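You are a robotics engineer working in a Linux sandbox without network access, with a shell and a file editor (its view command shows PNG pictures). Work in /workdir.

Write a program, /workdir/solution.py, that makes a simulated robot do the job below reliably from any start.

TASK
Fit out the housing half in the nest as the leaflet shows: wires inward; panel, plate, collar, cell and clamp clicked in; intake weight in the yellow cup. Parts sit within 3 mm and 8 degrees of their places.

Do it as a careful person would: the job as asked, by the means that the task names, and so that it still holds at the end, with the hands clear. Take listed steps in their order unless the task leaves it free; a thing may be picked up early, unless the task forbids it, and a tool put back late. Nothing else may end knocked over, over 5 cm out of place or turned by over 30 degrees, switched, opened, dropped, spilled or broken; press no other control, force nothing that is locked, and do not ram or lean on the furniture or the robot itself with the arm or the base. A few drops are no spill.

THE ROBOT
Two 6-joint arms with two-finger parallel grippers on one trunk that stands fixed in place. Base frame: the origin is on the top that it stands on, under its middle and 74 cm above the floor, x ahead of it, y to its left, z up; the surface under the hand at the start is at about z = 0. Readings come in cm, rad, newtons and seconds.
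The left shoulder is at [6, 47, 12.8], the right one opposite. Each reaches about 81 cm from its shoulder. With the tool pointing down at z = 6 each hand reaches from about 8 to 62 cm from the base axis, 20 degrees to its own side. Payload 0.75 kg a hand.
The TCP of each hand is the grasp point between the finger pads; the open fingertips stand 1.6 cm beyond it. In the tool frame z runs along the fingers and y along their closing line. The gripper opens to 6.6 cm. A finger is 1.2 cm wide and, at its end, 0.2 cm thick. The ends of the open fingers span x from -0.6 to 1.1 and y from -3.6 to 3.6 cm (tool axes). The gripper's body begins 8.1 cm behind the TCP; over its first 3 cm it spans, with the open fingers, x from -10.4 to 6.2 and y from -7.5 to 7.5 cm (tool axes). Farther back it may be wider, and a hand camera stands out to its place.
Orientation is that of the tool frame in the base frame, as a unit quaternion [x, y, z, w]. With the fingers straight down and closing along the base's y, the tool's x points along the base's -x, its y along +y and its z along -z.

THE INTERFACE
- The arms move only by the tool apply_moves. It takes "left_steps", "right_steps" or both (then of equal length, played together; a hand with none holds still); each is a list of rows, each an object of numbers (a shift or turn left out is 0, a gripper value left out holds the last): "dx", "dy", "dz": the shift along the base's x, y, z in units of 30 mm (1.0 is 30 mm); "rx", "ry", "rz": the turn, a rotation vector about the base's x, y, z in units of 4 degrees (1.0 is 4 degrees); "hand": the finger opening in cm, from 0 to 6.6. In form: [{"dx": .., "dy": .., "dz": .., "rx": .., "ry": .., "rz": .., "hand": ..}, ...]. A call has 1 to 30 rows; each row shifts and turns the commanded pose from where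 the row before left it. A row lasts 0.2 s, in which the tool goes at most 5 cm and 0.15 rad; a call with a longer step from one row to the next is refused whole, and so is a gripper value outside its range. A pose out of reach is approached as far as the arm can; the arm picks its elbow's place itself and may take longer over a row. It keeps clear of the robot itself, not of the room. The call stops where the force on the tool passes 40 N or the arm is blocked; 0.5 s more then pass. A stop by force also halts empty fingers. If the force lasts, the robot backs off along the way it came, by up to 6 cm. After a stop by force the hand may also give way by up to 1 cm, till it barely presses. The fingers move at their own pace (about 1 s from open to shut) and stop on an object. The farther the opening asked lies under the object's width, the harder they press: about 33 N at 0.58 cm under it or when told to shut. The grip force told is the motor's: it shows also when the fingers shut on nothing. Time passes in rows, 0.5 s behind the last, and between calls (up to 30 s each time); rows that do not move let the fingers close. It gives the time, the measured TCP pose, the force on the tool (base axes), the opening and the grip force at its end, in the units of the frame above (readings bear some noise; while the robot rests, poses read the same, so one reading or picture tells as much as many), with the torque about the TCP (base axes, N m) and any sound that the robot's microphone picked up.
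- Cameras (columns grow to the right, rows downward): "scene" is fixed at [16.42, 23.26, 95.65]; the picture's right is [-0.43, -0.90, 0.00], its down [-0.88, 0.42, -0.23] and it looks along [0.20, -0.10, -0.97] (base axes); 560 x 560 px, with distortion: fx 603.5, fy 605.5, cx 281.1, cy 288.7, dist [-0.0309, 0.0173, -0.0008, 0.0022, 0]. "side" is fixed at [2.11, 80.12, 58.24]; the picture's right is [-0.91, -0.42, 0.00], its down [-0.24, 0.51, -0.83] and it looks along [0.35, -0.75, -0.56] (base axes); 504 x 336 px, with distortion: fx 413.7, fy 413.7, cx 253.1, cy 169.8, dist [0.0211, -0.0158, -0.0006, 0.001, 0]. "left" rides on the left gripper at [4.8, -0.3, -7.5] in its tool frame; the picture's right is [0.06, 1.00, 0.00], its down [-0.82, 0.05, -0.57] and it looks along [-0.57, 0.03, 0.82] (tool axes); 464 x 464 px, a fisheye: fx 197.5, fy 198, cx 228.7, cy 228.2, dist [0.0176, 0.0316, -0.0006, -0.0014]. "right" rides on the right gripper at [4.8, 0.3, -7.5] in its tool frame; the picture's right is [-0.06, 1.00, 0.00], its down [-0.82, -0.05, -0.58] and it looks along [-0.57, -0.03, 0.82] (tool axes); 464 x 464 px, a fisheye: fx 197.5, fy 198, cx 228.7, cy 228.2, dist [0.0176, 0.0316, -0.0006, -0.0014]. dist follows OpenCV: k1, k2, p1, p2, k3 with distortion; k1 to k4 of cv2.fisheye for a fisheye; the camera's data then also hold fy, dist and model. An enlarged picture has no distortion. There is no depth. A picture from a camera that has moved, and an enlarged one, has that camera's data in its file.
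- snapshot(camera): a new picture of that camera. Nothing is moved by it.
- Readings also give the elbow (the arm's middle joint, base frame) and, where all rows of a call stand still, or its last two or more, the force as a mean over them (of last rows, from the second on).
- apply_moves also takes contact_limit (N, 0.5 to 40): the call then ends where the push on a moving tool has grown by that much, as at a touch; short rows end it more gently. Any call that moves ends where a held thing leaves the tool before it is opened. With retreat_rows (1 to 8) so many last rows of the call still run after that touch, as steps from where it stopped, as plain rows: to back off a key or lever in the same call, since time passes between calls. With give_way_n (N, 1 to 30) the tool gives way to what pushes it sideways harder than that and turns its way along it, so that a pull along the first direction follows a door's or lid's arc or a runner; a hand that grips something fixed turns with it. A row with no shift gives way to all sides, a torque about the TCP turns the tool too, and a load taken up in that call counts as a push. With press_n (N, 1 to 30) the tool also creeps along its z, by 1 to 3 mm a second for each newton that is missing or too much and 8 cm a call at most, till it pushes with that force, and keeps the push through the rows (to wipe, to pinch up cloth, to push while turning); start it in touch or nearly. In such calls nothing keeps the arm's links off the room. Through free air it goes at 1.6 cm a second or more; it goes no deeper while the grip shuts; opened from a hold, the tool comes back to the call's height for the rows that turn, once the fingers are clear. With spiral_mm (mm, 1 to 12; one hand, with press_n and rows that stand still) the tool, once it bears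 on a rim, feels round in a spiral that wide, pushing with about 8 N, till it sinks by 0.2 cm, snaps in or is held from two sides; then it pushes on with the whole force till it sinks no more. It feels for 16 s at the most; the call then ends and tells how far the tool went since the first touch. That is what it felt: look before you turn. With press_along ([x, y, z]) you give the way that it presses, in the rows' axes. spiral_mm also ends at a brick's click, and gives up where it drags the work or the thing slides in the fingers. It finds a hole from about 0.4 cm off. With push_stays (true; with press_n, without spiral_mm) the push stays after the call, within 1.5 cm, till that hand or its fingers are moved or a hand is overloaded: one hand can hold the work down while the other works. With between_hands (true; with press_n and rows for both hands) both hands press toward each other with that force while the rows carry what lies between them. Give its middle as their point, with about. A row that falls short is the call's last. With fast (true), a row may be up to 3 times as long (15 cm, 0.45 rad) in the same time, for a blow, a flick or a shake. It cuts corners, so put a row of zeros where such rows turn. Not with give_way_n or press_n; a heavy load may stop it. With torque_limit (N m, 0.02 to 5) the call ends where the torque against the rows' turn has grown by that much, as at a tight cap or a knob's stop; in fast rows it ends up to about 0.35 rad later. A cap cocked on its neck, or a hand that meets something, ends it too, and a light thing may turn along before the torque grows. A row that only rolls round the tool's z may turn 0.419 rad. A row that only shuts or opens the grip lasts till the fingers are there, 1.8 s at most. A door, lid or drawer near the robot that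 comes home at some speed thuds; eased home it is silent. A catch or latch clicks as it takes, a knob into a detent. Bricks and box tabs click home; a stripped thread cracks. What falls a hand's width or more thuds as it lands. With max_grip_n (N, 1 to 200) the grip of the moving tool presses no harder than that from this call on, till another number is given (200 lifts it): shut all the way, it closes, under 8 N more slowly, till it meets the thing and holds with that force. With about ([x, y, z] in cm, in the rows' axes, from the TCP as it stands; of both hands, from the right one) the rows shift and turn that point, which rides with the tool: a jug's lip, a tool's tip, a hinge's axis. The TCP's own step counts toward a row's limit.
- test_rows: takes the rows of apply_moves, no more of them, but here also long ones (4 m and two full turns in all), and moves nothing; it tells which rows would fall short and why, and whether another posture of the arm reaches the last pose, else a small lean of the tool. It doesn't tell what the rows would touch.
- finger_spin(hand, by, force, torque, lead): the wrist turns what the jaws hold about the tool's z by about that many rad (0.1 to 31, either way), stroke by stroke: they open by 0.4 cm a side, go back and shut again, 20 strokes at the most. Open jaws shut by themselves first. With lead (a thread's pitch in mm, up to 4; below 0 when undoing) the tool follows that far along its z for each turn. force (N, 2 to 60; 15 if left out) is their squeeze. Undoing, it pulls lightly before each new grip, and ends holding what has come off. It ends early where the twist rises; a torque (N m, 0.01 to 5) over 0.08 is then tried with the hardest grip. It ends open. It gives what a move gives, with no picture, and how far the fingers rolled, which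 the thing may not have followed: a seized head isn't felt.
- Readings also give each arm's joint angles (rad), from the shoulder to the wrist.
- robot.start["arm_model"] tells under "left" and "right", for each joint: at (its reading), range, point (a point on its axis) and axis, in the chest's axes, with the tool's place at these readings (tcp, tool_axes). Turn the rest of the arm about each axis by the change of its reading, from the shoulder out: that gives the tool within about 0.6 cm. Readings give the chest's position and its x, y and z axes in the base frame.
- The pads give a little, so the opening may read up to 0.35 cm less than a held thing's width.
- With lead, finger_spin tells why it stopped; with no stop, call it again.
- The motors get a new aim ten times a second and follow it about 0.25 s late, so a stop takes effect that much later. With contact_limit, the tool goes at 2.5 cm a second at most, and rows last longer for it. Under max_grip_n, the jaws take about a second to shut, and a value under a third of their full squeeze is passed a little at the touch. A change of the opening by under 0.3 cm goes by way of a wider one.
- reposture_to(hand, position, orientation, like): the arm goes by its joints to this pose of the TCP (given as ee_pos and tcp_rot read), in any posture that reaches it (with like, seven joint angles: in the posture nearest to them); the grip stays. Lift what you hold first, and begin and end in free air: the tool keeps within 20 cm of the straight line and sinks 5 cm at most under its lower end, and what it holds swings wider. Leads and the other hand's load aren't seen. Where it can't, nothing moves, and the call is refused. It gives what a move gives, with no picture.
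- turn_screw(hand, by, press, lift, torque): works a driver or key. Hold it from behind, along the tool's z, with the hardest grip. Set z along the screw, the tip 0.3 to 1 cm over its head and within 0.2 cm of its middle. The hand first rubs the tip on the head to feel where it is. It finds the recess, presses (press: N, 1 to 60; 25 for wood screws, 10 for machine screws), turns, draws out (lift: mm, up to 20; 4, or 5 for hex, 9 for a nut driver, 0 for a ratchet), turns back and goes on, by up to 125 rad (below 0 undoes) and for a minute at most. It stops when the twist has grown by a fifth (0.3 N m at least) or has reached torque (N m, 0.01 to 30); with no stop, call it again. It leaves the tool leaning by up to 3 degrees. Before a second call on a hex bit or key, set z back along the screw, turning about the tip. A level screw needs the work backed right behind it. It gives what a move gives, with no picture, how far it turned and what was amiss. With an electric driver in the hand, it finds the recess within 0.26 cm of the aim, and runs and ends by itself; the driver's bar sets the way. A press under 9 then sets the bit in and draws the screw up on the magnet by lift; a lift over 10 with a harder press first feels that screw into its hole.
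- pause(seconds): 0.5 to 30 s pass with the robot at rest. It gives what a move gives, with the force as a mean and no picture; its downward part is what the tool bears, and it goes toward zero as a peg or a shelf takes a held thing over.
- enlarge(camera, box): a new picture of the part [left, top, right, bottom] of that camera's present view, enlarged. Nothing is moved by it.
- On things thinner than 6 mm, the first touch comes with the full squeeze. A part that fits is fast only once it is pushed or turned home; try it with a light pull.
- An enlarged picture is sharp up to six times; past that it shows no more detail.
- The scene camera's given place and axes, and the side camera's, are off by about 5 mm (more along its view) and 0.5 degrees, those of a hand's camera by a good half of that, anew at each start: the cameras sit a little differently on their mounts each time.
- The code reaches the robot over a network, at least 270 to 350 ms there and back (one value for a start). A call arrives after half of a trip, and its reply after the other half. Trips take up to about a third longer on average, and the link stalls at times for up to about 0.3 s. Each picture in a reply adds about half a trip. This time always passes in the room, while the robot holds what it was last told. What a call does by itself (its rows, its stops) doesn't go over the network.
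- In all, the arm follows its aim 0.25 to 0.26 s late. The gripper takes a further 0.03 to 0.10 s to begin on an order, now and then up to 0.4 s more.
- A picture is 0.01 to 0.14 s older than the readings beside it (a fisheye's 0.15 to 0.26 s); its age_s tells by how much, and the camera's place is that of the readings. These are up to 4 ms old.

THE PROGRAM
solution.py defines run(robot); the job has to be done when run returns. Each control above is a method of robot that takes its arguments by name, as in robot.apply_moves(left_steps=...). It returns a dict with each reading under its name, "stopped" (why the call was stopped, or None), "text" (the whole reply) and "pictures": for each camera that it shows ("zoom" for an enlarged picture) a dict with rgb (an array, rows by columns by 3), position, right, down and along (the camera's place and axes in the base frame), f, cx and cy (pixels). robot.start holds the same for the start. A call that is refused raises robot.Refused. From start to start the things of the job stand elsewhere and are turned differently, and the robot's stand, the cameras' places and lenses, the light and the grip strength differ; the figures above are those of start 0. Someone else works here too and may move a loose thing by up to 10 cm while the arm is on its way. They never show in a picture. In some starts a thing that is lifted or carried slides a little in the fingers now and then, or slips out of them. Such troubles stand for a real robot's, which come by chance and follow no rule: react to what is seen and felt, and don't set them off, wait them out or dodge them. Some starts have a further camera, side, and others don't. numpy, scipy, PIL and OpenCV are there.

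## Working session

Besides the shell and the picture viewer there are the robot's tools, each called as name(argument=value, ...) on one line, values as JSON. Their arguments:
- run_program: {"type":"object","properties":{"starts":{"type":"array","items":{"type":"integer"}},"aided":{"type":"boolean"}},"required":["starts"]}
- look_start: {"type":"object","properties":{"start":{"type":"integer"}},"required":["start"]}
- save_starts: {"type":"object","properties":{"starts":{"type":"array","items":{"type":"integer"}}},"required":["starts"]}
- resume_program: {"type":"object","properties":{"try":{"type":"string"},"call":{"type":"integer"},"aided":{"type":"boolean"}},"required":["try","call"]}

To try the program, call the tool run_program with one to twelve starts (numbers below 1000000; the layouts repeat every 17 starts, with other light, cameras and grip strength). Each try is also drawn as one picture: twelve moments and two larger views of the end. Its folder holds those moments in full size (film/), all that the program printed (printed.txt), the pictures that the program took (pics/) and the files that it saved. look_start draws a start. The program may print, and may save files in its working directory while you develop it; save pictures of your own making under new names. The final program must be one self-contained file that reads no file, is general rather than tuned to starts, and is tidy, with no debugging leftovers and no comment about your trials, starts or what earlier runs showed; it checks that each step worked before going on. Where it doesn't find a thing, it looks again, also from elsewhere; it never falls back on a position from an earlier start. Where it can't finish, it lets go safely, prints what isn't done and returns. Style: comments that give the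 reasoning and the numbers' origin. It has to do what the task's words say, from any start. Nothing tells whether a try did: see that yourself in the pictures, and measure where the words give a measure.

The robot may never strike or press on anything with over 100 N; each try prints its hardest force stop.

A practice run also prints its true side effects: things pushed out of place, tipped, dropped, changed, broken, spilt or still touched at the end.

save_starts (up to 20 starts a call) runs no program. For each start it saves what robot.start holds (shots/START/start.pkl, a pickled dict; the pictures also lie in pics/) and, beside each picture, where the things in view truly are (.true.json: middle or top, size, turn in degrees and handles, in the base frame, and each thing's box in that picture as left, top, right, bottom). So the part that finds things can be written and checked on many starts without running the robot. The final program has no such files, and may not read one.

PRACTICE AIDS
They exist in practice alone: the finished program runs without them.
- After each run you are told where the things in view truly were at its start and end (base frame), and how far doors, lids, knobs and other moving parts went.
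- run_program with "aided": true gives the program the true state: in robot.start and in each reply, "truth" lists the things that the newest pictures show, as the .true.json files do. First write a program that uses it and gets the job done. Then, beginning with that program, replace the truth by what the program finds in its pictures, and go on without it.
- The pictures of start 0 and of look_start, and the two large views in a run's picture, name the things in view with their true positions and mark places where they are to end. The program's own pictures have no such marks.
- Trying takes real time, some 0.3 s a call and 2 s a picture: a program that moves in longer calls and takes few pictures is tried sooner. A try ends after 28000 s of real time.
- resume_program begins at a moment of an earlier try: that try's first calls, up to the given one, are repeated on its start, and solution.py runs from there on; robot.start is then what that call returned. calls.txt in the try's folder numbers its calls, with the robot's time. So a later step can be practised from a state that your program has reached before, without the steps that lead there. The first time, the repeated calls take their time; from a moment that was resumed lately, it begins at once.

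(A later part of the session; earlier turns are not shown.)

View /workdir/tmp/m.png

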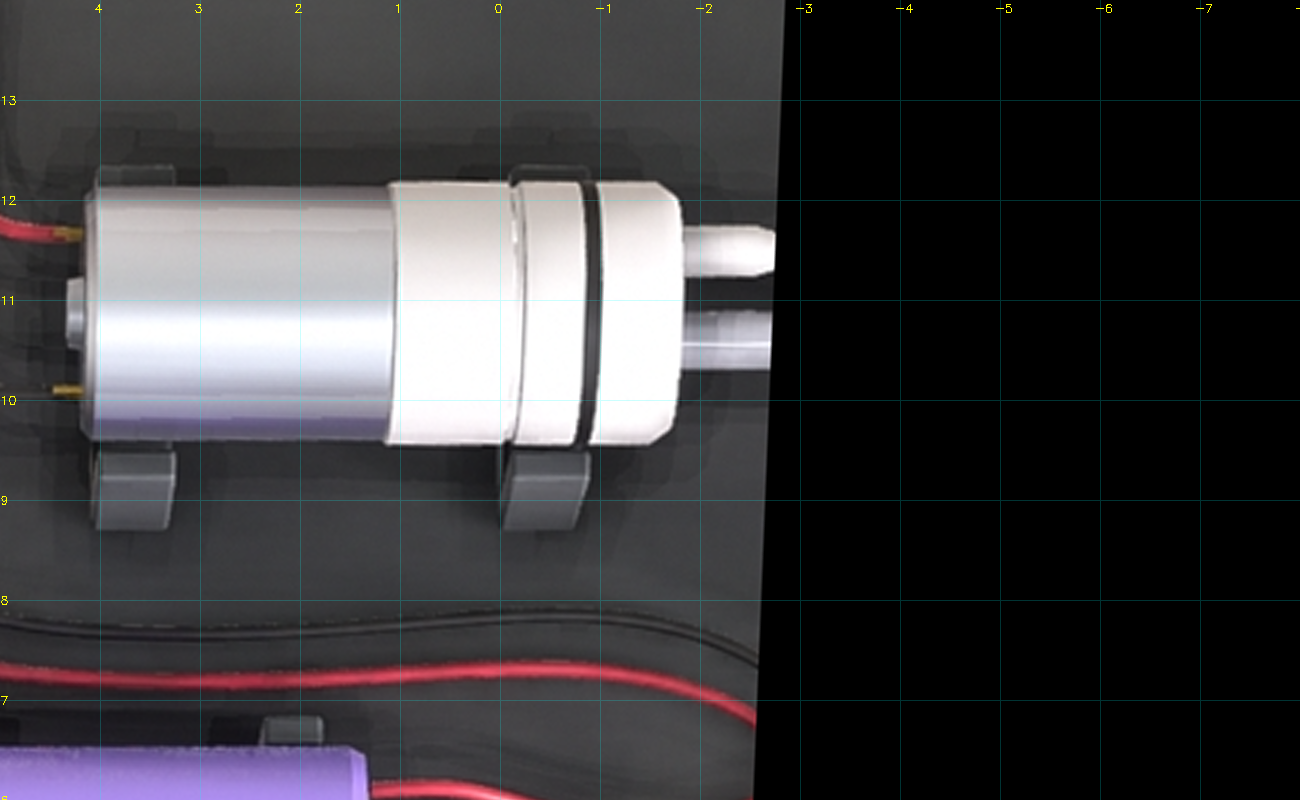

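```bash
cd /workdir; wc -l src/*.py dev/tail.py tmp/main.py; cat src/a_geom.py
```

```text
   65 src/a_geom.py
  280 src/b_vision.py
  124 src/c_models.py
  158 src/d_arm.py
  168 src/e_job.py
   60 dev/tail.py
   33 tmp/main.py
  888 total
from collections import Counter, namedtuple

import cv2
import numpy as np
from scipy.linalg import block_diag
from scipy.ndimage import gaussian_filter1d
from scipy.spatial import ConvexHull
from scipy.spatial.transform import Rotation


def unit(v):
    v = np.asarray(v, float)
    return v / (np.linalg.norm(v, axis=-1, keepdims=True) + 1e-12)


def frame(rotation=np.eye(3), place=(0, 0, 0)):
    pose = np.eye(4)
    pose[:3, :3], pose[:3, 3] = rotation, place
    return pose


def shift(x=0, y=0, z=0):
    return frame(place=(x, y, z))


def turn(axis, degrees):
    return frame(Rotation.from_euler(axis, degrees, degrees=True).as_matrix())


def inv(pose):
    return frame(pose[:3, :3].T, -pose[:3, :3].T @ pose[:3, 3])


def put(pose, points):
    return np.asarray(points, float) @ pose[:3, :3].T + pose[:3, 3]


def twist(v):
    return frame(Rotation.from_rotvec(v[3:]).as_matrix(), v[:3])


def untwist(pose):
    return np.r_[pose[:3, 3], Rotation.from_matrix(pose[:3, :3]).as_rotvec()]


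def step_between(a, b):
    """Shift and turn (about a's own origin, in the outer axes) that bring pose a to pose b."""
    return np.r_[b[:3, 3] - a[:3, 3], Rotation.from_matrix(b[:3, :3] @ a[:3, :3].T).as_rotvec()]


def stepped(pose, step):
    return frame(Rotation.from_rotvec(step[3:]).as_matrix() @ pose[:3, :3], pose[:3, 3] + step[:3])


def apart(a, b):
    """Distance (cm) and angle (degrees) between two poses."""
    step = step_between(a, b)
    return np.linalg.norm(step[:3]), np.degrees(np.linalg.norm(step[3:]))


def heading(pose):
    return np.degrees(np.arctan2(pose[1, 0], pose[0, 0]))


DOWN = turn('y', 180)
```

```bash
cd /workdir; cat src/b_vision.py
```

```text
# ---------------------------------------------------------------- seeing
# A thing is found by laying the edges of its model over the pictures. Each edge names the mix of
# red, green and blue that is greater on its inner side than on its outer side.
# White is the least of the three; black must also stand out from the dark green mat.
TINTS = dict(blue=(-1, 0, 1), brown=(1, -.5, -.5), yellow=(0, 1, -1), purple=(0, -1, 1), dark=(-.5, -.5, 0),
             black=(.75, -2.25, .75))
Edges = namedtuple('Edges', 'points normals tints names')
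# The things named may move together, by a twist in the frame `pivot` that has the covariance `spread`.
Freedom = namedtuple('Freedom', 'names pivot spread')
Match = namedtuple('Match', 'poses shares counts moves spreads')


class View:
    """A picture with its lens and the pose of its camera."""

    def __init__(self, picture):
        self.rgb = picture['rgb']
        self.focal = np.array([picture['f'], picture.get('fy', picture['f'])])
        self.centre = np.array([picture['cx'], picture['cy']])
        self.dist = picture.get('dist')
        self.fisheye = picture.get('model') == 'fisheye'
        u, _, v = np.linalg.svd(np.column_stack([picture[k] for k in ('right', 'down', 'along')]))
        self.told = self.pose = frame(u @ v, picture['position'])
        self.channels = {}

    def channel(self, tint):
        if tint not in self.channels:
            rgb = self.rgb.astype(np.float32)
            self.channels[tint] = rgb.min(2) if tint == 'white' else rgb @ np.float32(TINTS[tint])
        return self.channels[tint]

    def project(self, points):
        seen, k = put(inv(self.pose), points), self.dist
        if self.fisheye:
            radius = np.hypot(seen[..., 0], seen[..., 1]) + 1e-9
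            angle = np.arctan2(radius, seen[..., 2])
            flat = seen[..., :2] * (angle * np.polyval([*k[3::-1], 1], angle ** 2) / radius)[..., None]
        else:
            flat = seen[..., :2] / np.maximum(seen[..., 2:], 1e-2)
            if k is not None:
                x, y = flat[..., 0], flat[..., 1]
                r2 = x * x + y * y
                gain = np.polyval([k[4], k[1], k[0], 1], r2)
                flat = np.stack([x * gain + 2 * k[2] * x * y + k[3] * (r2 + 2 * x * x),
                                 y * gain + 2 * k[3] * x * y + k[2] * (r2 + 2 * y * y)], -1)
        return flat * self.focal + self.centre

    def shows(self, pixels):
        inside = ((pixels > 4) & (pixels < np.array(self.rgb.shape[1::-1]) - 5)).all(-1)
        # A fisheye's picture is a disc that just fits the frame.
        return inside & (not self.fisheye or np.linalg.norm(pixels - self.centre, axis=-1) < .475 * len(self.rgb))

    def scale(self, points):
        """Pixels for a centimetre at these points."""
        return self.focal[0] / np.median(np.linalg.norm(np.atleast_2d(points) - self.pose[:3, 3], axis=1))


def sample(image, pixels):
    pixels = pixels.astype(np.float32)
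    return cv2.remap(image, pixels[..., 0], pixels[..., 1], cv2.INTER_LINEAR, borderMode=cv2.BORDER_REPLICATE)


def along_path(path, spacing, least):
    """Evenly spread points on a path, and its direction at each."""
    legs = np.diff(path, axis=0)
    run = np.r_[0, np.cumsum(np.linalg.norm(legs, axis=1))]
    count = max(int(run[-1] / spacing), least)
    at = (np.arange(count) + .5) * run[-1] / count
    leg = np.searchsorted(run, at) - 1
    ahead = unit(legs[leg])
    return path[leg] + ahead * (at - run[leg])[:, None], ahead


class Body:
    """A convex piece. With a tint, its outline is an edge where `keep` says so. It hides what is behind it
    (if it is hollow, only the edges of the nest)."""

    def __init__(self, corners, tint=None, keep=None, hollow=False):
        self.corners, self.tint, self.keep, self.hollow = np.asarray(corners, float), tint, keep, hollow
        self.planes = np.unique(ConvexHull(self.corners).equations.round(5), axis=0)
        self.middle = self.corners.mean(0)

    def edge(self, eye, spacing):
        rays = self.corners - eye
        ahead = unit(self.middle - eye)
        across = np.linalg.svd(ahead[None])[2][1:]
        flat = rays @ across.T / np.maximum(rays @ ahead, 1e-2)[:, None]
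        rim = cv2.convexHull(np.float32(1000 * flat), returnPoints=False)[:, 0]
        points, tangent = along_path(self.corners[np.r_[rim, rim[0]]], spacing, 8)
        outward = unit(np.cross(tangent, points - eye))
        outward *= np.sign(((points - self.middle) * outward).sum(1))[:, None]
        return points, tangent, outward, self.keep(points) if self.keep else np.ones(len(points), bool)

    def crossed(self, points, eye, margin, first):
        """Which lines of sight pass through the body, from `first` cm in front of their point on."""
        height = points @ self.planes[:, :3].T + self.planes[:, 3] - margin
        slope = unit(eye - points) @ self.planes[:, :3].T + 1e-9
        meet = -height / slope
        enter = np.where(slope < 0, meet, first).max(1)
        leave = np.where(slope > 0, meet, np.inf).min(1)
        return (enter < leave) & (enter < np.linalg.norm(eye - points, axis=1))


class Line:
    """The edge of a flat top that faces `up`, with the drop on its right. It counts only where it
    faces away from the eye: on the near side, top and flank have the same colour."""

    def __init__(self, corners, tint, up=(0, 0, 1)):
        self.corners, self.tint, self.up = np.asarray(corners, float), tint, up

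    def edge(self, eye, spacing):
        points, tangent = along_path(self.corners, spacing, 2)
        side, sight = unit(np.cross(tangent, self.up)), unit(points - eye)
        outward = unit(np.cross(tangent, sight))
        outward *= np.sign(((side + self.up) * outward).sum(1))[:, None]
        return points, tangent, outward, ((side * sight).sum(1) > -.03) & (sight @ self.up < 0)


def edges_of(view, poses, hiders, spacing):
    """The edges that a view should show of the things at these poses, about `spacing` pixels apart.
    `hiders` lists further (model, pose) that only stand in the way."""
    eye, found = view.pose[:3, 3], []
    for name, pose in poses.items():
        local_eye = put(inv(pose), eye)
        for piece in MODELS[name]:
            if piece.tint:
                distance = np.linalg.norm(piece.corners - local_eye, axis=1).mean()
                points, tangent, outward, keep = piece.edge(local_eye, spacing * distance / view.focal[0])
                found.append((put(pose, points[keep]), tangent[keep] @ pose[:3, :3].T, outward[keep] @ pose[:3, :3].T,
                              *(np.full(keep.sum(), label) for label in (piece.tint, name, id(piece)))))
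    found = [np.concatenate(column) for column in zip(*found)]
    # An edge seen nearly end-on has no clear direction in the picture.
    keep = view.shows(view.project(found[0])) & (np.abs((unit(found[0] - eye) * found[1]).sum(1)) < .97)
    points, tangent, outward, tints, names, owner = (column[keep] for column in found)
    pixels, keep = view.project(points), np.ones(len(points), bool)
    normals = unit((view.project(points + .01 * tangent) - pixels)[:, ::-1] * [1, -1])
    normals *= np.sign((normals * (view.project(points + .01 * outward) - pixels)).sum(1))[:, None]
    for name, model, pose in [(n, MODELS[n], p) for n, p in poses.items()] + [('', *hider) for hider in hiders]:
        local, local_eye, own = put(inv(pose), points), put(inv(pose), eye), names == name
        for body in model:
            if isinstance(body, Body):
                # Pieces of one colour melt into one outline, whichever is in front.
                melts = own & (tints == body.tint)
                for which, margin, first in ((melts, -.01, -9), (own & ~melts, -.01, .1), (~own, .08, .3)):
                    which = which & keep & (names == 'nest' if body.hollow else owner != id(body))
                    if which.any():
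                        keep[which] = ~body.crossed(local[which], local_eye, margin, first)
    return Edges(points[keep], normals[keep], tints[keep], names[keep])


def nearest_steps(view, edges, reach):
    """For each edge point, the best step in its tint within `reach` pixels across it, and a weight."""
    blur = max(1, reach / 6)
    across = np.arange(-reach - 3 * blur, reach + 3 * blur + .01, .5)
    pixels, normals = view.project(edges.points), edges.normals
    profile = np.zeros((len(pixels), len(across)), np.float32)
    for tint in set(edges.tints):
        own = edges.tints == tint
        line = pixels[own, None] + across[:, None] * normals[own, None]
        for aside in (-1.2, 0, 1.2):
            profile[own] += sample(view.channel(tint), line + aside * normals[own, None, ::-1] * [1, -1]) / 3
    fall = -2 * gaussian_filter1d(profile, 2 * blur, axis=1, order=1)
    before, here, after = fall[:, :-2], fall[:, 1:-1], fall[:, 2:]
    peaks = (here > before) & (here >= after) & (np.abs(across[1:-1]) <= reach)
    score = np.where(peaks, here * np.exp(-.5 * (across[1:-1] / reach) ** 2), 0)
    best = np.arange(len(pixels)), score.argmax(1)
    curve = np.minimum(before[best] - 2 * here[best] + after[best], -1e-6)
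    offset = across[1:-1][best[1]] + .5 * np.clip(.5 * (before[best] - after[best]) / curve, -1, 1)
    # The grain makes falls of up to about 2 grey levels a pixel.
    weight = np.clip((np.where(score[best] > 0, here[best], 0) * blur - 2) / 5, 0, 1)
    return pixels + normals * offset[:, None], weight


def search(view, poses, hiders, pivot, moves, grain):
    """The best of many moves (twists in the frame `pivot`, about `grain` cm apart) of these things, and its score."""
    width = max(1, grain * view.scale([pose[:3, 3] for pose in poses.values()]))
    edges = edges_of(view, poses, hiders, 1.5 * width)
    if len(edges.points) < 5:
        return np.zeros(6), 0
    turns = Rotation.from_rotvec(moves[:, 3:]).as_matrix()
    score, stride = np.zeros(len(moves)), len(edges.points) // 300 + 1
    for tint in set(edges.tints[::stride]):
        own = np.flatnonzero(edges.tints[::stride] == tint) * stride
        image = cv2.GaussianBlur(view.channel(tint), (0, 0), .5 * width)
        local = put(inv(pivot), edges.points[own])
        pixels = view.project(put(pivot, local @ turns.transpose(0, 2, 1) + moves[:, None, :3]))
        aside = .8 * width * edges.normals[own]
        # Clipped, so that many fair edges count for more than a few glaring ones.
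        score += np.clip(sample(image, pixels - aside) - sample(image, pixels + aside), -25, 25).sum(1)
    return moves[score.argmax()], score.max() * stride / len(edges.points)


def lattice(spans, steps):
    """All twists within +-spans, at these steps."""
    axes = [np.arange(-round(span / step), round(span / step) + 1) * step for span, step in zip(spans, steps)]
    return np.stack(np.meshgrid(*axes), -1).reshape(-1, 6)


def fit(views, poses, hiders, freedoms, reaches, moves=None):
    """Move the things, as their freedoms allow, till their edges lie on those of the views. `reaches` are the
    ever shorter distances (cm) at which edges are sought. A thing's share is that of its edges that agree."""
    def placed(moves):
        now = dict(poses)
        for (names, pivot, _), move in zip(freedoms, moves):
            now.update({name: pivot @ twist(move) @ inv(pivot) @ now[name] for name in names})
        return now

    moves = np.zeros((len(freedoms), 6)) if moves is None else np.array(moves)
    stiffness = block_diag(*(np.linalg.inv(freedom.spread) for freedom in freedoms))
    for reach in reaches:
        then, marks = placed(moves), []
        for view in views:
            edges = edges_of(view, then, hiders, 4)
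            if len(edges.points):
                scale = view.scale(edges.points)
                pixels = np.clip(reach * scale, 2, 30)
                marks.append((view, edges, scale, pixels, *nearest_steps(view, edges, pixels)))
        for _ in range(3):
            now, information, pull = placed(moves), stiffness.copy(), stiffness @ moves.ravel()
            agreeing, expected = Counter(), Counter()
            for view, edges, scale, pixels, hits, weight in marks:
                points = edges.points.copy()
                for name in poses:
                    points[edges.names == name] = put(now[name] @ inv(then[name]), points[edges.names == name])
                miss, *nudged = (((view.project(points + d) - hits) * edges.normals).sum(1) for d in 1e-3 * np.eye(4, 3, -1))
                rise = (np.transpose(nudged) - miss[:, None]) / 1e-3
                slope = np.hstack([part @ pivot[:3, :3] * np.isin(edges.names, list(names))[:, None]
                                   for names, pivot, _ in freedoms for part in (rise, np.cross(points - pivot[:3, 3], rise))])
                # Edges are good to half a pixel, models to 0.2 mm; neighbours on an edge err together.
                noise = max(np.hypot(.5, .02 * scale), pixels / 3)
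                trust = .3 * weight / (1 + (miss / noise) ** 2) ** 2 / noise ** 2
                information += slope.T * trust @ slope
                pull += slope.T @ (trust * miss)
                agreeing.update(edges.names[(weight > .2) & (np.abs(miss) < np.hypot(1, .05 * scale))])
                expected.update(edges.names)
            moves = moves - np.linalg.solve(information, pull).reshape(-1, 6)
    spread = np.linalg.inv(information)
    return Match(placed(moves), {name: agreeing[name] / max(expected[name], 1) for name in poses}, agreeing, moves,
                 [spread[i:i + 6, i:i + 6] for i in range(0, len(spread), 6)])


def fit_one(views, name, pose, hiders, spread, reaches):
    """One thing's pose and share; the spread is in its own frame."""
    match = fit(views, {name: pose}, hiders, [Freedom([name], pose, spread)], reaches)
    return match.poses[name], match.shares[name]


def spread_of(cm, degrees):
    return np.diag(np.r_[np.broadcast_to(cm, 3), np.radians(np.broadcast_to(degrees, 3))] ** 2)


def spots(view, tint, shape, height, area, cell, turns, most):
    """The likeliest level poses, best first, of a flat shape that stands out in a tint at this height.
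    `shape` lists polygons, each with 1 (solid) or 0 (a hole); `area` is (x0, x1, y0, y1)."""
    xs, ys = np.arange(area[0], area[1], cell), np.arange(area[2], area[3], cell)
    plan = np.stack(np.broadcast_arrays(xs[None], ys[:, None], height), -1)
    pixels = view.project(plan)
    blurred = cv2.GaussianBlur(view.channel(tint), (0, 0), .4 * cell * view.scale(plan[len(ys) // 2, len(xs) // 2]))
    image = sample(blurred, pixels)
    half = int(max(np.linalg.norm(polygon, axis=1).max() for polygon, _ in shape) / cell) + 5
    best, best_turn = np.full(image.shape, -np.inf), np.zeros(image.shape)
    for degrees in turns:
        mask = np.zeros((2 * half + 1,) * 2, np.uint8)
        for polygon, solid in shape:
            cv2.fillPoly(mask, [np.int32(16 * (np.array(polygon) @ turn('z', degrees)[:2, :2].T / cell + half))], solid, shift=4)
        band = cv2.dilate(mask, np.ones((7, 7), np.uint8)) - mask
        inner, outer = (cv2.filter2D(image, -1, np.float32(part / part.sum())) for part in (mask, band))
        # Contrast over the unevenness within and around: a stray bright thing then scores low.
        uneven = sum(cv2.filter2D(image ** 2, -1, np.float32(part / part.sum())) for part in (mask, band)) - inner ** 2 - outer ** 2
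        score = (inner - outer) / np.sqrt(np.maximum(uneven, 0) + 25)
        best_turn[score > best], best = degrees, np.maximum(score, best)
    best[~view.shows(pixels)] = -np.inf
    found = []
    for _ in range(most):
        row, column = np.unravel_index(best.argmax(), best.shape)
        found.append(shift(xs[column], ys[row], height) @ turn('z', best_turn[row, column]))
        best[np.hypot(xs - xs[column], (ys - ys[row])[:, None]) < .5 * half * cell] = -np.inf
    return found
```

```bash
cd /workdir; cat src/c_models.py src/d_arm.py
```

```text
# ---------------------------------------------------------------- the things
# All sizes are in cm, measured in close-up pictures. The nest's frame has its origin on the axis of
# the seated housing's barrel, at the height of its rim; y runs along the barrel toward the panel's
# slot and x away from the handle. Each part's own frame is turned like the nest's once it is seated.
TABLE, BOARD = -3, -2


def box(x0, x1, y0, y1, z0, z1):
    return np.array([[x, y, z] for x in (x0, x1) for y in (y0, y1) for z in (z0, z1)], float)


def rings(axis, *levels, middle=(0, 0, 0), count=24):
    """Circles round an axis, one for each (place on the axis, radius)."""
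    angle = np.arange(count) * 2 * np.pi / count
    circles = [np.column_stack([np.full(count, at), r * np.cos(angle), r * np.sin(angle)]) for at, r in levels]
    return np.roll(np.vstack(circles), axis, 1) + middle


def oval(y, wide, high, angles=np.arange(48) * 7.5):
    """The barrel's cross-section, a superellipse of power 2.5."""
    c, s = np.cos(np.radians(angles)), np.sin(np.radians(angles))
    r = (np.abs(c) ** 2.5 + np.abs(s) ** 2.5) ** -.4
    return np.column_stack([wide * r * c, np.full(len(r), y), high * r * s])


def rounded(corners, radii):
    """A polygon with its corners rounded."""
    corners, path = np.array(corners, float), []
    for i, (corner, radius) in enumerate(zip(corners, radii)):
        a, b = unit(corners[i - 1] - corner), unit(corners[(i + 1) % len(corners)] - corner)
        half = np.arccos(a @ b) / 2
        centre = corner + unit(a + b) * radius / np.sin(half)
        first, last = (corner + way * radius / np.tan(half) - centre for way in (a, b))
        path += [centre + radius * unit((1 - t) * first + t * last) for t in np.linspace(0, 1, 8 if radius else 1)]
    return path


def wall(path, top=0., thick=.19):
    """Both edges of a thin wall's top."""
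    line = np.column_stack([path, np.full(len(path), top)])
    legs = unit(np.diff(line, axis=0))
    aside = np.cross(unit(np.vstack([legs[:1], legs[1:] + legs[:-1], legs[-1:]])), [0, 0, thick / 2])
    return [Line(line + aside, 'white'), Line((line - aside)[::-1], 'white')]


def nest_model():
    # The blue stops are chamfered toward the housing: each has a foot and a narrower top.
    stops = [((3.2, 4.2, 4, 7), (.3, 0, 0, 0)), ((3.2, 4.2, -8, -5), (.3, 0, 0, 0)),
             ((-1.18, 1.18, 10.1, 11.16), (0, 0, .3, 0)), ((-1.18, 1.18, -11.16, -10.11), (0, 0, 0, -.3)),
             ((-4.18, -3.19, -3.58, -1.24), (0, -.3, 0, 0)), ((-16.08, -15.06, 4, 8), (0, -.3, 0, 0))]
    model = [Body(np.vstack([box(*foot, BOARD, -1.07), box(*np.add(foot, chamfer), -1, -.54)]), 'blue')
             for foot, chamfer in stops]
    model += [Body(box(*pad, BOARD, -1.48), 'blue') for pad in ((-5.96, -4.61, 6.44, 8.75), (-14.65, -13.71, 2.62, 8.77))]
    model += [Body(box(*side, BOARD, -1.16), 'yellow', lambda p: p[:, 1] < -12.6)
              for side in ((-7.61, -7.24, -15.76, -12.4), (-4.73, -4.36, -15.76, -12.4), (-7.61, -4.36, -15.76, -15.39))]
    model += [Body(box(-7.55, -4.42, -15.7, -12.3, BOARD, -1.7), 'yellow', lambda p: p[:, 1] > 0)]
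    model += [Body(rings(2, (BOARD, .36), (-1.72, .36), middle=(x, y, 0), count=12), 'white')
              for x in (-15.2, 3.31, 18.23) for y in (-15.81, 11.2)]
    return model + [Line([[x, y, BOARD] for x, y in BOARD_RIM + BOARD_RIM[:1]], 'brown')]


def housing_model():
    model = [Line([[3.276, -1.2, 0], [3.276, 7.96, 0]], 'white')]
    for x, y0, y1 in ((3.01, -10, -1.4), (3.01, 8.16, 9.6), (-3.01, -10, -7.3), (-3.01, -4.3, .1)):
        model += wall([[x, y0], [x, y1]])
    model += wall(HANDLE) + wall(HANDLE_HOLE + HANDLE_HOLE[:1])
    for side in (-1, 1):
        model += wall([[side * 1.43, -2.17], [side * 1.43, 4.52]], -.29, .12)           # the pump's box
        model += wall([[-3.4, -5.72 + side * 1.31], [-1.85, -5.72 + side * 1.31]], 0, .1)  # the collar's seat
    model += wall([[-12.68, 6.1], [-12.68, 9.1]], -.4, .1) + wall([[-7.1, 5.9], [-7.1, 8.8]], -.4, .1)
    model += wall([[-12.6, 7.14], [-7.2, 7.14]], -.625, .1)                             # the cell's pocket
    for y in (-9.929, -9.124, 9.024, 9.9):                                              # the ribs of both slots
        arc = oval(y, 2.8, 1.52, np.arange(202, 340, 7.5))
        model += [Line(arc - [0, .06, 0], 'white'), Line((arc + [0, .06, 0])[::-1], 'white')]
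    holes = ((2.396, 8.625), (-2.39, 8.625), (2.242, -.32), (2.288, -8.5), (-2.297, -8.5), (-3.79, 7.177),
             (-3.596, 1.187), (-14.08, 8.273), (-13.782, 2.178))
    model += [Body(rings(2, (-.2, .097), (-.19, .097), middle=(x, y, 0), count=10), 'dark') for x, y in holes]
    shell = (np.vstack([oval(y, 3.1, 2, np.arange(180, 361, 15)) for y in (-10, 9.9)]),
             box(-15, -3, 5.8, 9.5, -1.6, 0), box(-13, -3, .4, 2.2, -1.2, 0), box(-15, -13.3, 2, 6, -1.4, 0))
    return model + [Body(corners, hollow=True) for corners in shell]


def finger_model(side):
    """A finger of the shut gripper in the tool's frame: its wedge, and the linkage behind it, which only hides."""
    wedge = ((1.6, (.1, 1.1), (.01, .16)), (-3, (-.61, 2.04), (.01, 2.09)))
    linkage = ((-2.6, (-1, 2.1), (0, 3.2)), (-6.5, (-2, 2.9), (-.2, 5.5)))
    return [Body([[x, side * y, z] for z, xs, ys in levels for x in xs for y in ys], tint, lambda p: p[:, 2] > -.8)
            for levels, tint in ((wedge, 'dark'), (linkage, None))]


BOARD_RIM = [(4.24, -16.76), (4.24, 12.17), (-16.12, 12.17), (-16.12, -16.76)]
HANDLE = rounded([[-3.2, 8.82], [-14.894, 9.583], [-14.894, 1.06], [-3.2, .322]], [0, .41, 2.72, 0])
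HANDLE_HOLE = rounded([[-4.209, 1.799], [-4.209, 5.658], [-13.562, 6.064], [-13.562, 2.203]], [1.23, 1.45, 1.14, 2.08])
MODELS = dict(
    nest=nest_model(),
    housing=housing_model(),
    finger=finger_model(1),
    thumb=finger_model(-1),
    cell=[Body(rings(0, (-2.52, .62), (-2.42, .715), (2.42, .715), (2.52, .62)), 'purple')],
    # The motor's steel mirrors what is round it, so only the white pump head has sure edges.
    pump=[Body(rings(1, (-1.9, 1.23), (4.1, 1.23)), 'white', lambda p: (p[:, 1] < 1) & (p[:, 1] > -1.7))],
    collar=[Body(rings(0, (-.85, 1.226), (.61, 1.226)), 'white'), Body(rings(0, (.61, 1.358), (.86, 1.358)), 'white')],
    clamp=[Body(np.vstack([box(-1.8, 1.8, -.8, .8, -.9, 1.4), box(-1.6, 1.6, -.8, .8, 1, 1.6)]), 'black',
                lambda p: p[:, 2] > -.85)],
    weight=[Body(rings(1, *[(.75 * np.sin(a), .75 * np.cos(a)) for a in np.linspace(-1.4, 1.4, 9)], count=16), 'white',
                 lambda p: p[:, 1] < .3)],
    panel=[Body(np.vstack([oval(y, 2.82, 1.71) for y in (-.285, .285)]), 'white', lambda p: p[:, 2] > -1)],
    plate=[Body(np.vstack([oval(y, 2.82, 1.71) for y in (-.233, .233)]), 'white', lambda p: p[:, 2] > -1)])
# The tray is screwed on beside the nest; its cradles hold the wired parts like this.
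CRADLES = dict(cell=shift(6.21, 3.79, -.51) @ turn('z', -90), pump=shift(11.2), collar=shift(8.76, -5.8),
               weight=shift(5.19, -14.125, -1.255), panel=shift(11.24, 9.455, -.03), plate=shift(11.2, -9.49))
# The places that the leaflet shows, in the housing's frame (the weight's is in the nest's).
PLACES = dict(cell=shift(-9.9, 8.2, -.5), pump=shift(), collar=shift(-2.44, -5.76), clamp=shift(0, 1.3),
              weight=shift(-6, -14.1, -1), panel=shift(0, 9.46), plate=shift(0, -9.52))
# Outlines from above, to spot things in a wide picture.
def rectangle(x0, x1, y0, y1):
    return [(x0, y0), (x1, y0), (x1, y1), (x0, y1)]


SHAPES = dict(nest=('brown', [(BOARD_RIM, 1)]),
              housing=('white', [(rectangle(-3.1, 3.1, -10, 9.9), 1), (HANDLE, 1), (HANDLE_HOLE, 0)]),
              clamp=('black', [(rectangle(-1.8, 1.8, -.8, .8), 1)]))


# ---------------------------------------------------------------- moving
JOINTS = [0, 1, 3, 4, 5, 6]  # the readings list seven angles; the third is a dummy
# Half the dead band that friction gives each joint (rad), from slow sweeps to and fro. A wobble of
# this size that dies away leaves every joint in the middle of its band, where it no longer creeps.
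PLAY = np.array([4, 16, -18, 6, 9, 4]) * 1e-3
# How stiff each joint is (N m / rad), from the lag of the joints against the force while pressing.
STIFFNESS = np.array([150, 265, 230, 20, 37, 10])


class Arm:
    """One arm. Its readings are some degrees off, so it keeps an estimate of that error (an offset for
    each joint and one for the tool) that every look improves; all poses here are in the nest's frame."""

    def __init__(self, robot, side):
        self.robot, self.side = robot, side
        self.model = robot.start['arm_model'][side]
        self.chest_axes = np.transpose(robot.start['chest axes'])
        self.note(robot.start)
        self.aim, self.sag = self.read.copy(), np.zeros(6)
        self.told_mount = inv(self.read) @ View(robot.start['pictures'][side]).told
        self.mount = self.told_mount
        self.base = np.eye(4)
        self.error = np.zeros(12)
        self.doubt = np.diag(np.r_[np.radians([1, 1.5, 1.5, 3, 3, 3]), .6, .6, .6, np.radians([1, 1, 1])] ** 2)

    def note(self, reply):
        own = {key[len(self.side) + 1:]: value for key, value in reply.items() if key.startswith(self.side)}
        self.read = frame(Rotation.from_quat(own['tcp_rot']).as_matrix(), own['ee_pos'])
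        self.angles = np.array(own['joint angles'])[JOINTS]
        self.gap, self.force = own['finger_gap'], np.array(own['ft_force'])

    def chain(self, angles):
        """The tool's pose (up to a fixed shift) and its Jacobian at these joint angles."""
        pose, axes = frame(self.chest_axes), []
        for joint, angle in zip(JOINTS, angles):
            axis, point = unit(self.model['axis'][joint]), np.array(self.model['point'][joint])
            axes.append((pose[:3, :3] @ axis, put(pose, point)))
            pose = pose @ shift(*point) @ twist(np.r_[0, 0, 0, axis * (angle - self.model['at'][joint])]) @ shift(*-point)
        tool = pose @ frame(np.transpose(self.model['tool_axes']), self.model['tcp'])
        return tool, np.array([np.r_[np.cross(axis, tool[:3, 3] - point), axis] for axis, point in axes]).T

    def effect(self, angles):
        """How the twelve errors move the tool."""
        return np.hstack([self.chain(angles)[1], np.eye(6)])

    @property
    def pose(self):
        return self.base @ stepped(self.read, self.effect(self.angles) @ self.error)

    def finger_poses(self, tool):
        return dict(finger=tool @ shift(y=self.gap / 2), thumb=tool @ shift(y=-self.gap / 2))

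    def reading_for(self, pose):
        """What the arm will read, and its joint angles, when the tool is truly at this pose."""
        angles, offset = self.angles, step_between(self.chain(self.angles)[0], self.read)
        for _ in range(40):
            reading = stepped(inv(self.base) @ pose, -self.effect(angles) @ self.error)
            tool, jacobian = self.chain(angles)
            step = np.linalg.solve(jacobian, step_between(stepped(tool, offset), reading))
            angles = angles + step / max(1, np.abs(step).max() / .2)
            if np.abs(step).max() < 1e-4:
                break
        return reading, angles

    def learn(self, pose, spread):
        """A Kalman step: the tool was seen at this pose, with this covariance (base axes, prior included)."""
        effect = self.effect(self.angles)
        prior = effect @ self.doubt @ effect.T
        gain = self.doubt @ effect.T @ np.linalg.inv(prior)
        self.doubt = self.doubt - gain @ (prior - spread) @ gain.T
        for _ in range(2):
            self.error = self.error + gain @ step_between(inv(self.base) @ self.pose, inv(self.base) @ pose)

    def play(self, aims, hand=None, **options):
        """Command these poses, one a row."""
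        for first in range(0, len(aims), 30):
            rows, before = [], self.read
            for aim in aims[first:first + 30]:
                step, self.aim = step_between(self.aim, aim), aim
                rows.append(dict(zip(('dx', 'dy', 'dz', 'rx', 'ry', 'rz'), [*step[:3] / 3, *np.degrees(step[3:]) / 4])))
            if hand is not None:
                rows[0]['hand'] = hand
            reply = self.robot.apply_moves(**{self.side + '_steps': rows}, **options)
            self.note(reply)
            # The error drifts as the arm moves: about 1 mm and 0.2 degrees in 3 cm.
            cm, degrees = apart(before, self.read)
            self.doubt[6:, 6:] += spread_of(np.sqrt(.002 + .002 * cm + .0005 * degrees), np.sqrt(.03 + .01 * cm + .004 * degrees))
            if reply['stopped'] or 'out of reach' in reply['text']:
                self.aim = stepped(self.read, self.sag)
                break
        return reply

    def move(self, *goals, speed=10, wobble=0., **options):
        """Go straight from goal to goal at `speed` cm/s; with `wobble`, shake the friction out at the end."""
        aims = [self.aim]
        for goal in goals:
            reading, angles = self.reading_for(goal)
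            start = aims[-1]
            step = step_between(start, stepped(reading, self.sag))
            rows = int(max(np.linalg.norm(step[:3]), 22 * np.linalg.norm(step[3:])) / (.2 * speed)) + 1
            aims += [stepped(start, step * (row + 1) / rows) for row in range(rows)]
        if wobble:
            swing = self.chain(angles)[1] @ PLAY * wobble
            aims += [stepped(aims[-1], swing * size) for size in np.repeat(np.linspace(1, 0, 9) * (-1) ** np.arange(9), 2)]
        reply = self.play(aims[1:], **options)
        if wobble and not reply['stopped']:
            self.sag = step_between(self.read, self.aim)
        return reply

    def settle(self, goal, within=.07, **options):
        """Come to rest at a pose in free air. Each try corrects for the sag that the last one showed."""
        for wobble in (1.3, 1.1, 1, 1):
            self.move(goal, wobble=wobble, **options)
            cm, degrees = apart(self.pose, goal)
            if cm < within and degrees < 8 * within:
                break

    def press(self, goal, newtons, rows=10):
        """Push straight down toward a pose with about this force. The soft arm would skid outward under it,
        so the command leads by as much as the joints will give. Tells whether something snapped."""
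        reading, angles = self.reading_for(goal)
        jacobian = self.chain(angles)[1]
        give = jacobian @ (jacobian[2] * -newtons / 100 / STIFFNESS)
        step = step_between(self.aim, stepped(reading, self.sag + give))
        aims = [stepped(self.aim, step * (row + 1) / rows + jacobian @ PLAY * .6 * (-1) ** (row // 2)) for row in range(rows)]
        return 'snap' in self.play(aims + [stepped(self.aim, step)] * 2)['text']

    def fingers(self, gap, **options):
        return self.play([self.aim] * 2, hand=float(np.clip(gap, 0, 6.6)), **options)

    def picture(self, box=None):
        """A view of the hand's camera, and where the tool was read at that moment."""
        view = take(self.robot, self.side, box)
        self.read = view.told @ inv(self.told_mount)
        view.pose = self.pose @ self.mount
        return view


def take(robot, camera, box=None):
    if box is None:
        return View(robot.snapshot(camera=camera)['pictures'][camera])
    return View(robot.enlarge(camera=camera, box=box)['pictures']['zoom'])


def box_round(view, point, radius):
    """The square of a view that shows this much (cm) round a point; past six times, enlarging adds nothing."""
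    size = np.array(view.rgb.shape[1::-1])
    half = int(np.clip(radius * view.scale(point), size.min() / 12, size.min() / 3))
    middle = np.clip(view.project(point), half, size - half).astype(int)
    return [int(v) for v in (*middle - half, *middle + half)]


def hand(x, y, z, yaw=0, lean=0):
    """A tool pose with the fingers down. With no yaw they close along y and the camera is on the -x side;
    `lean` tips them away from the camera."""
    return shift(x, y, z) @ turn('z', yaw) @ turn('y', -lean) @ DOWN
```

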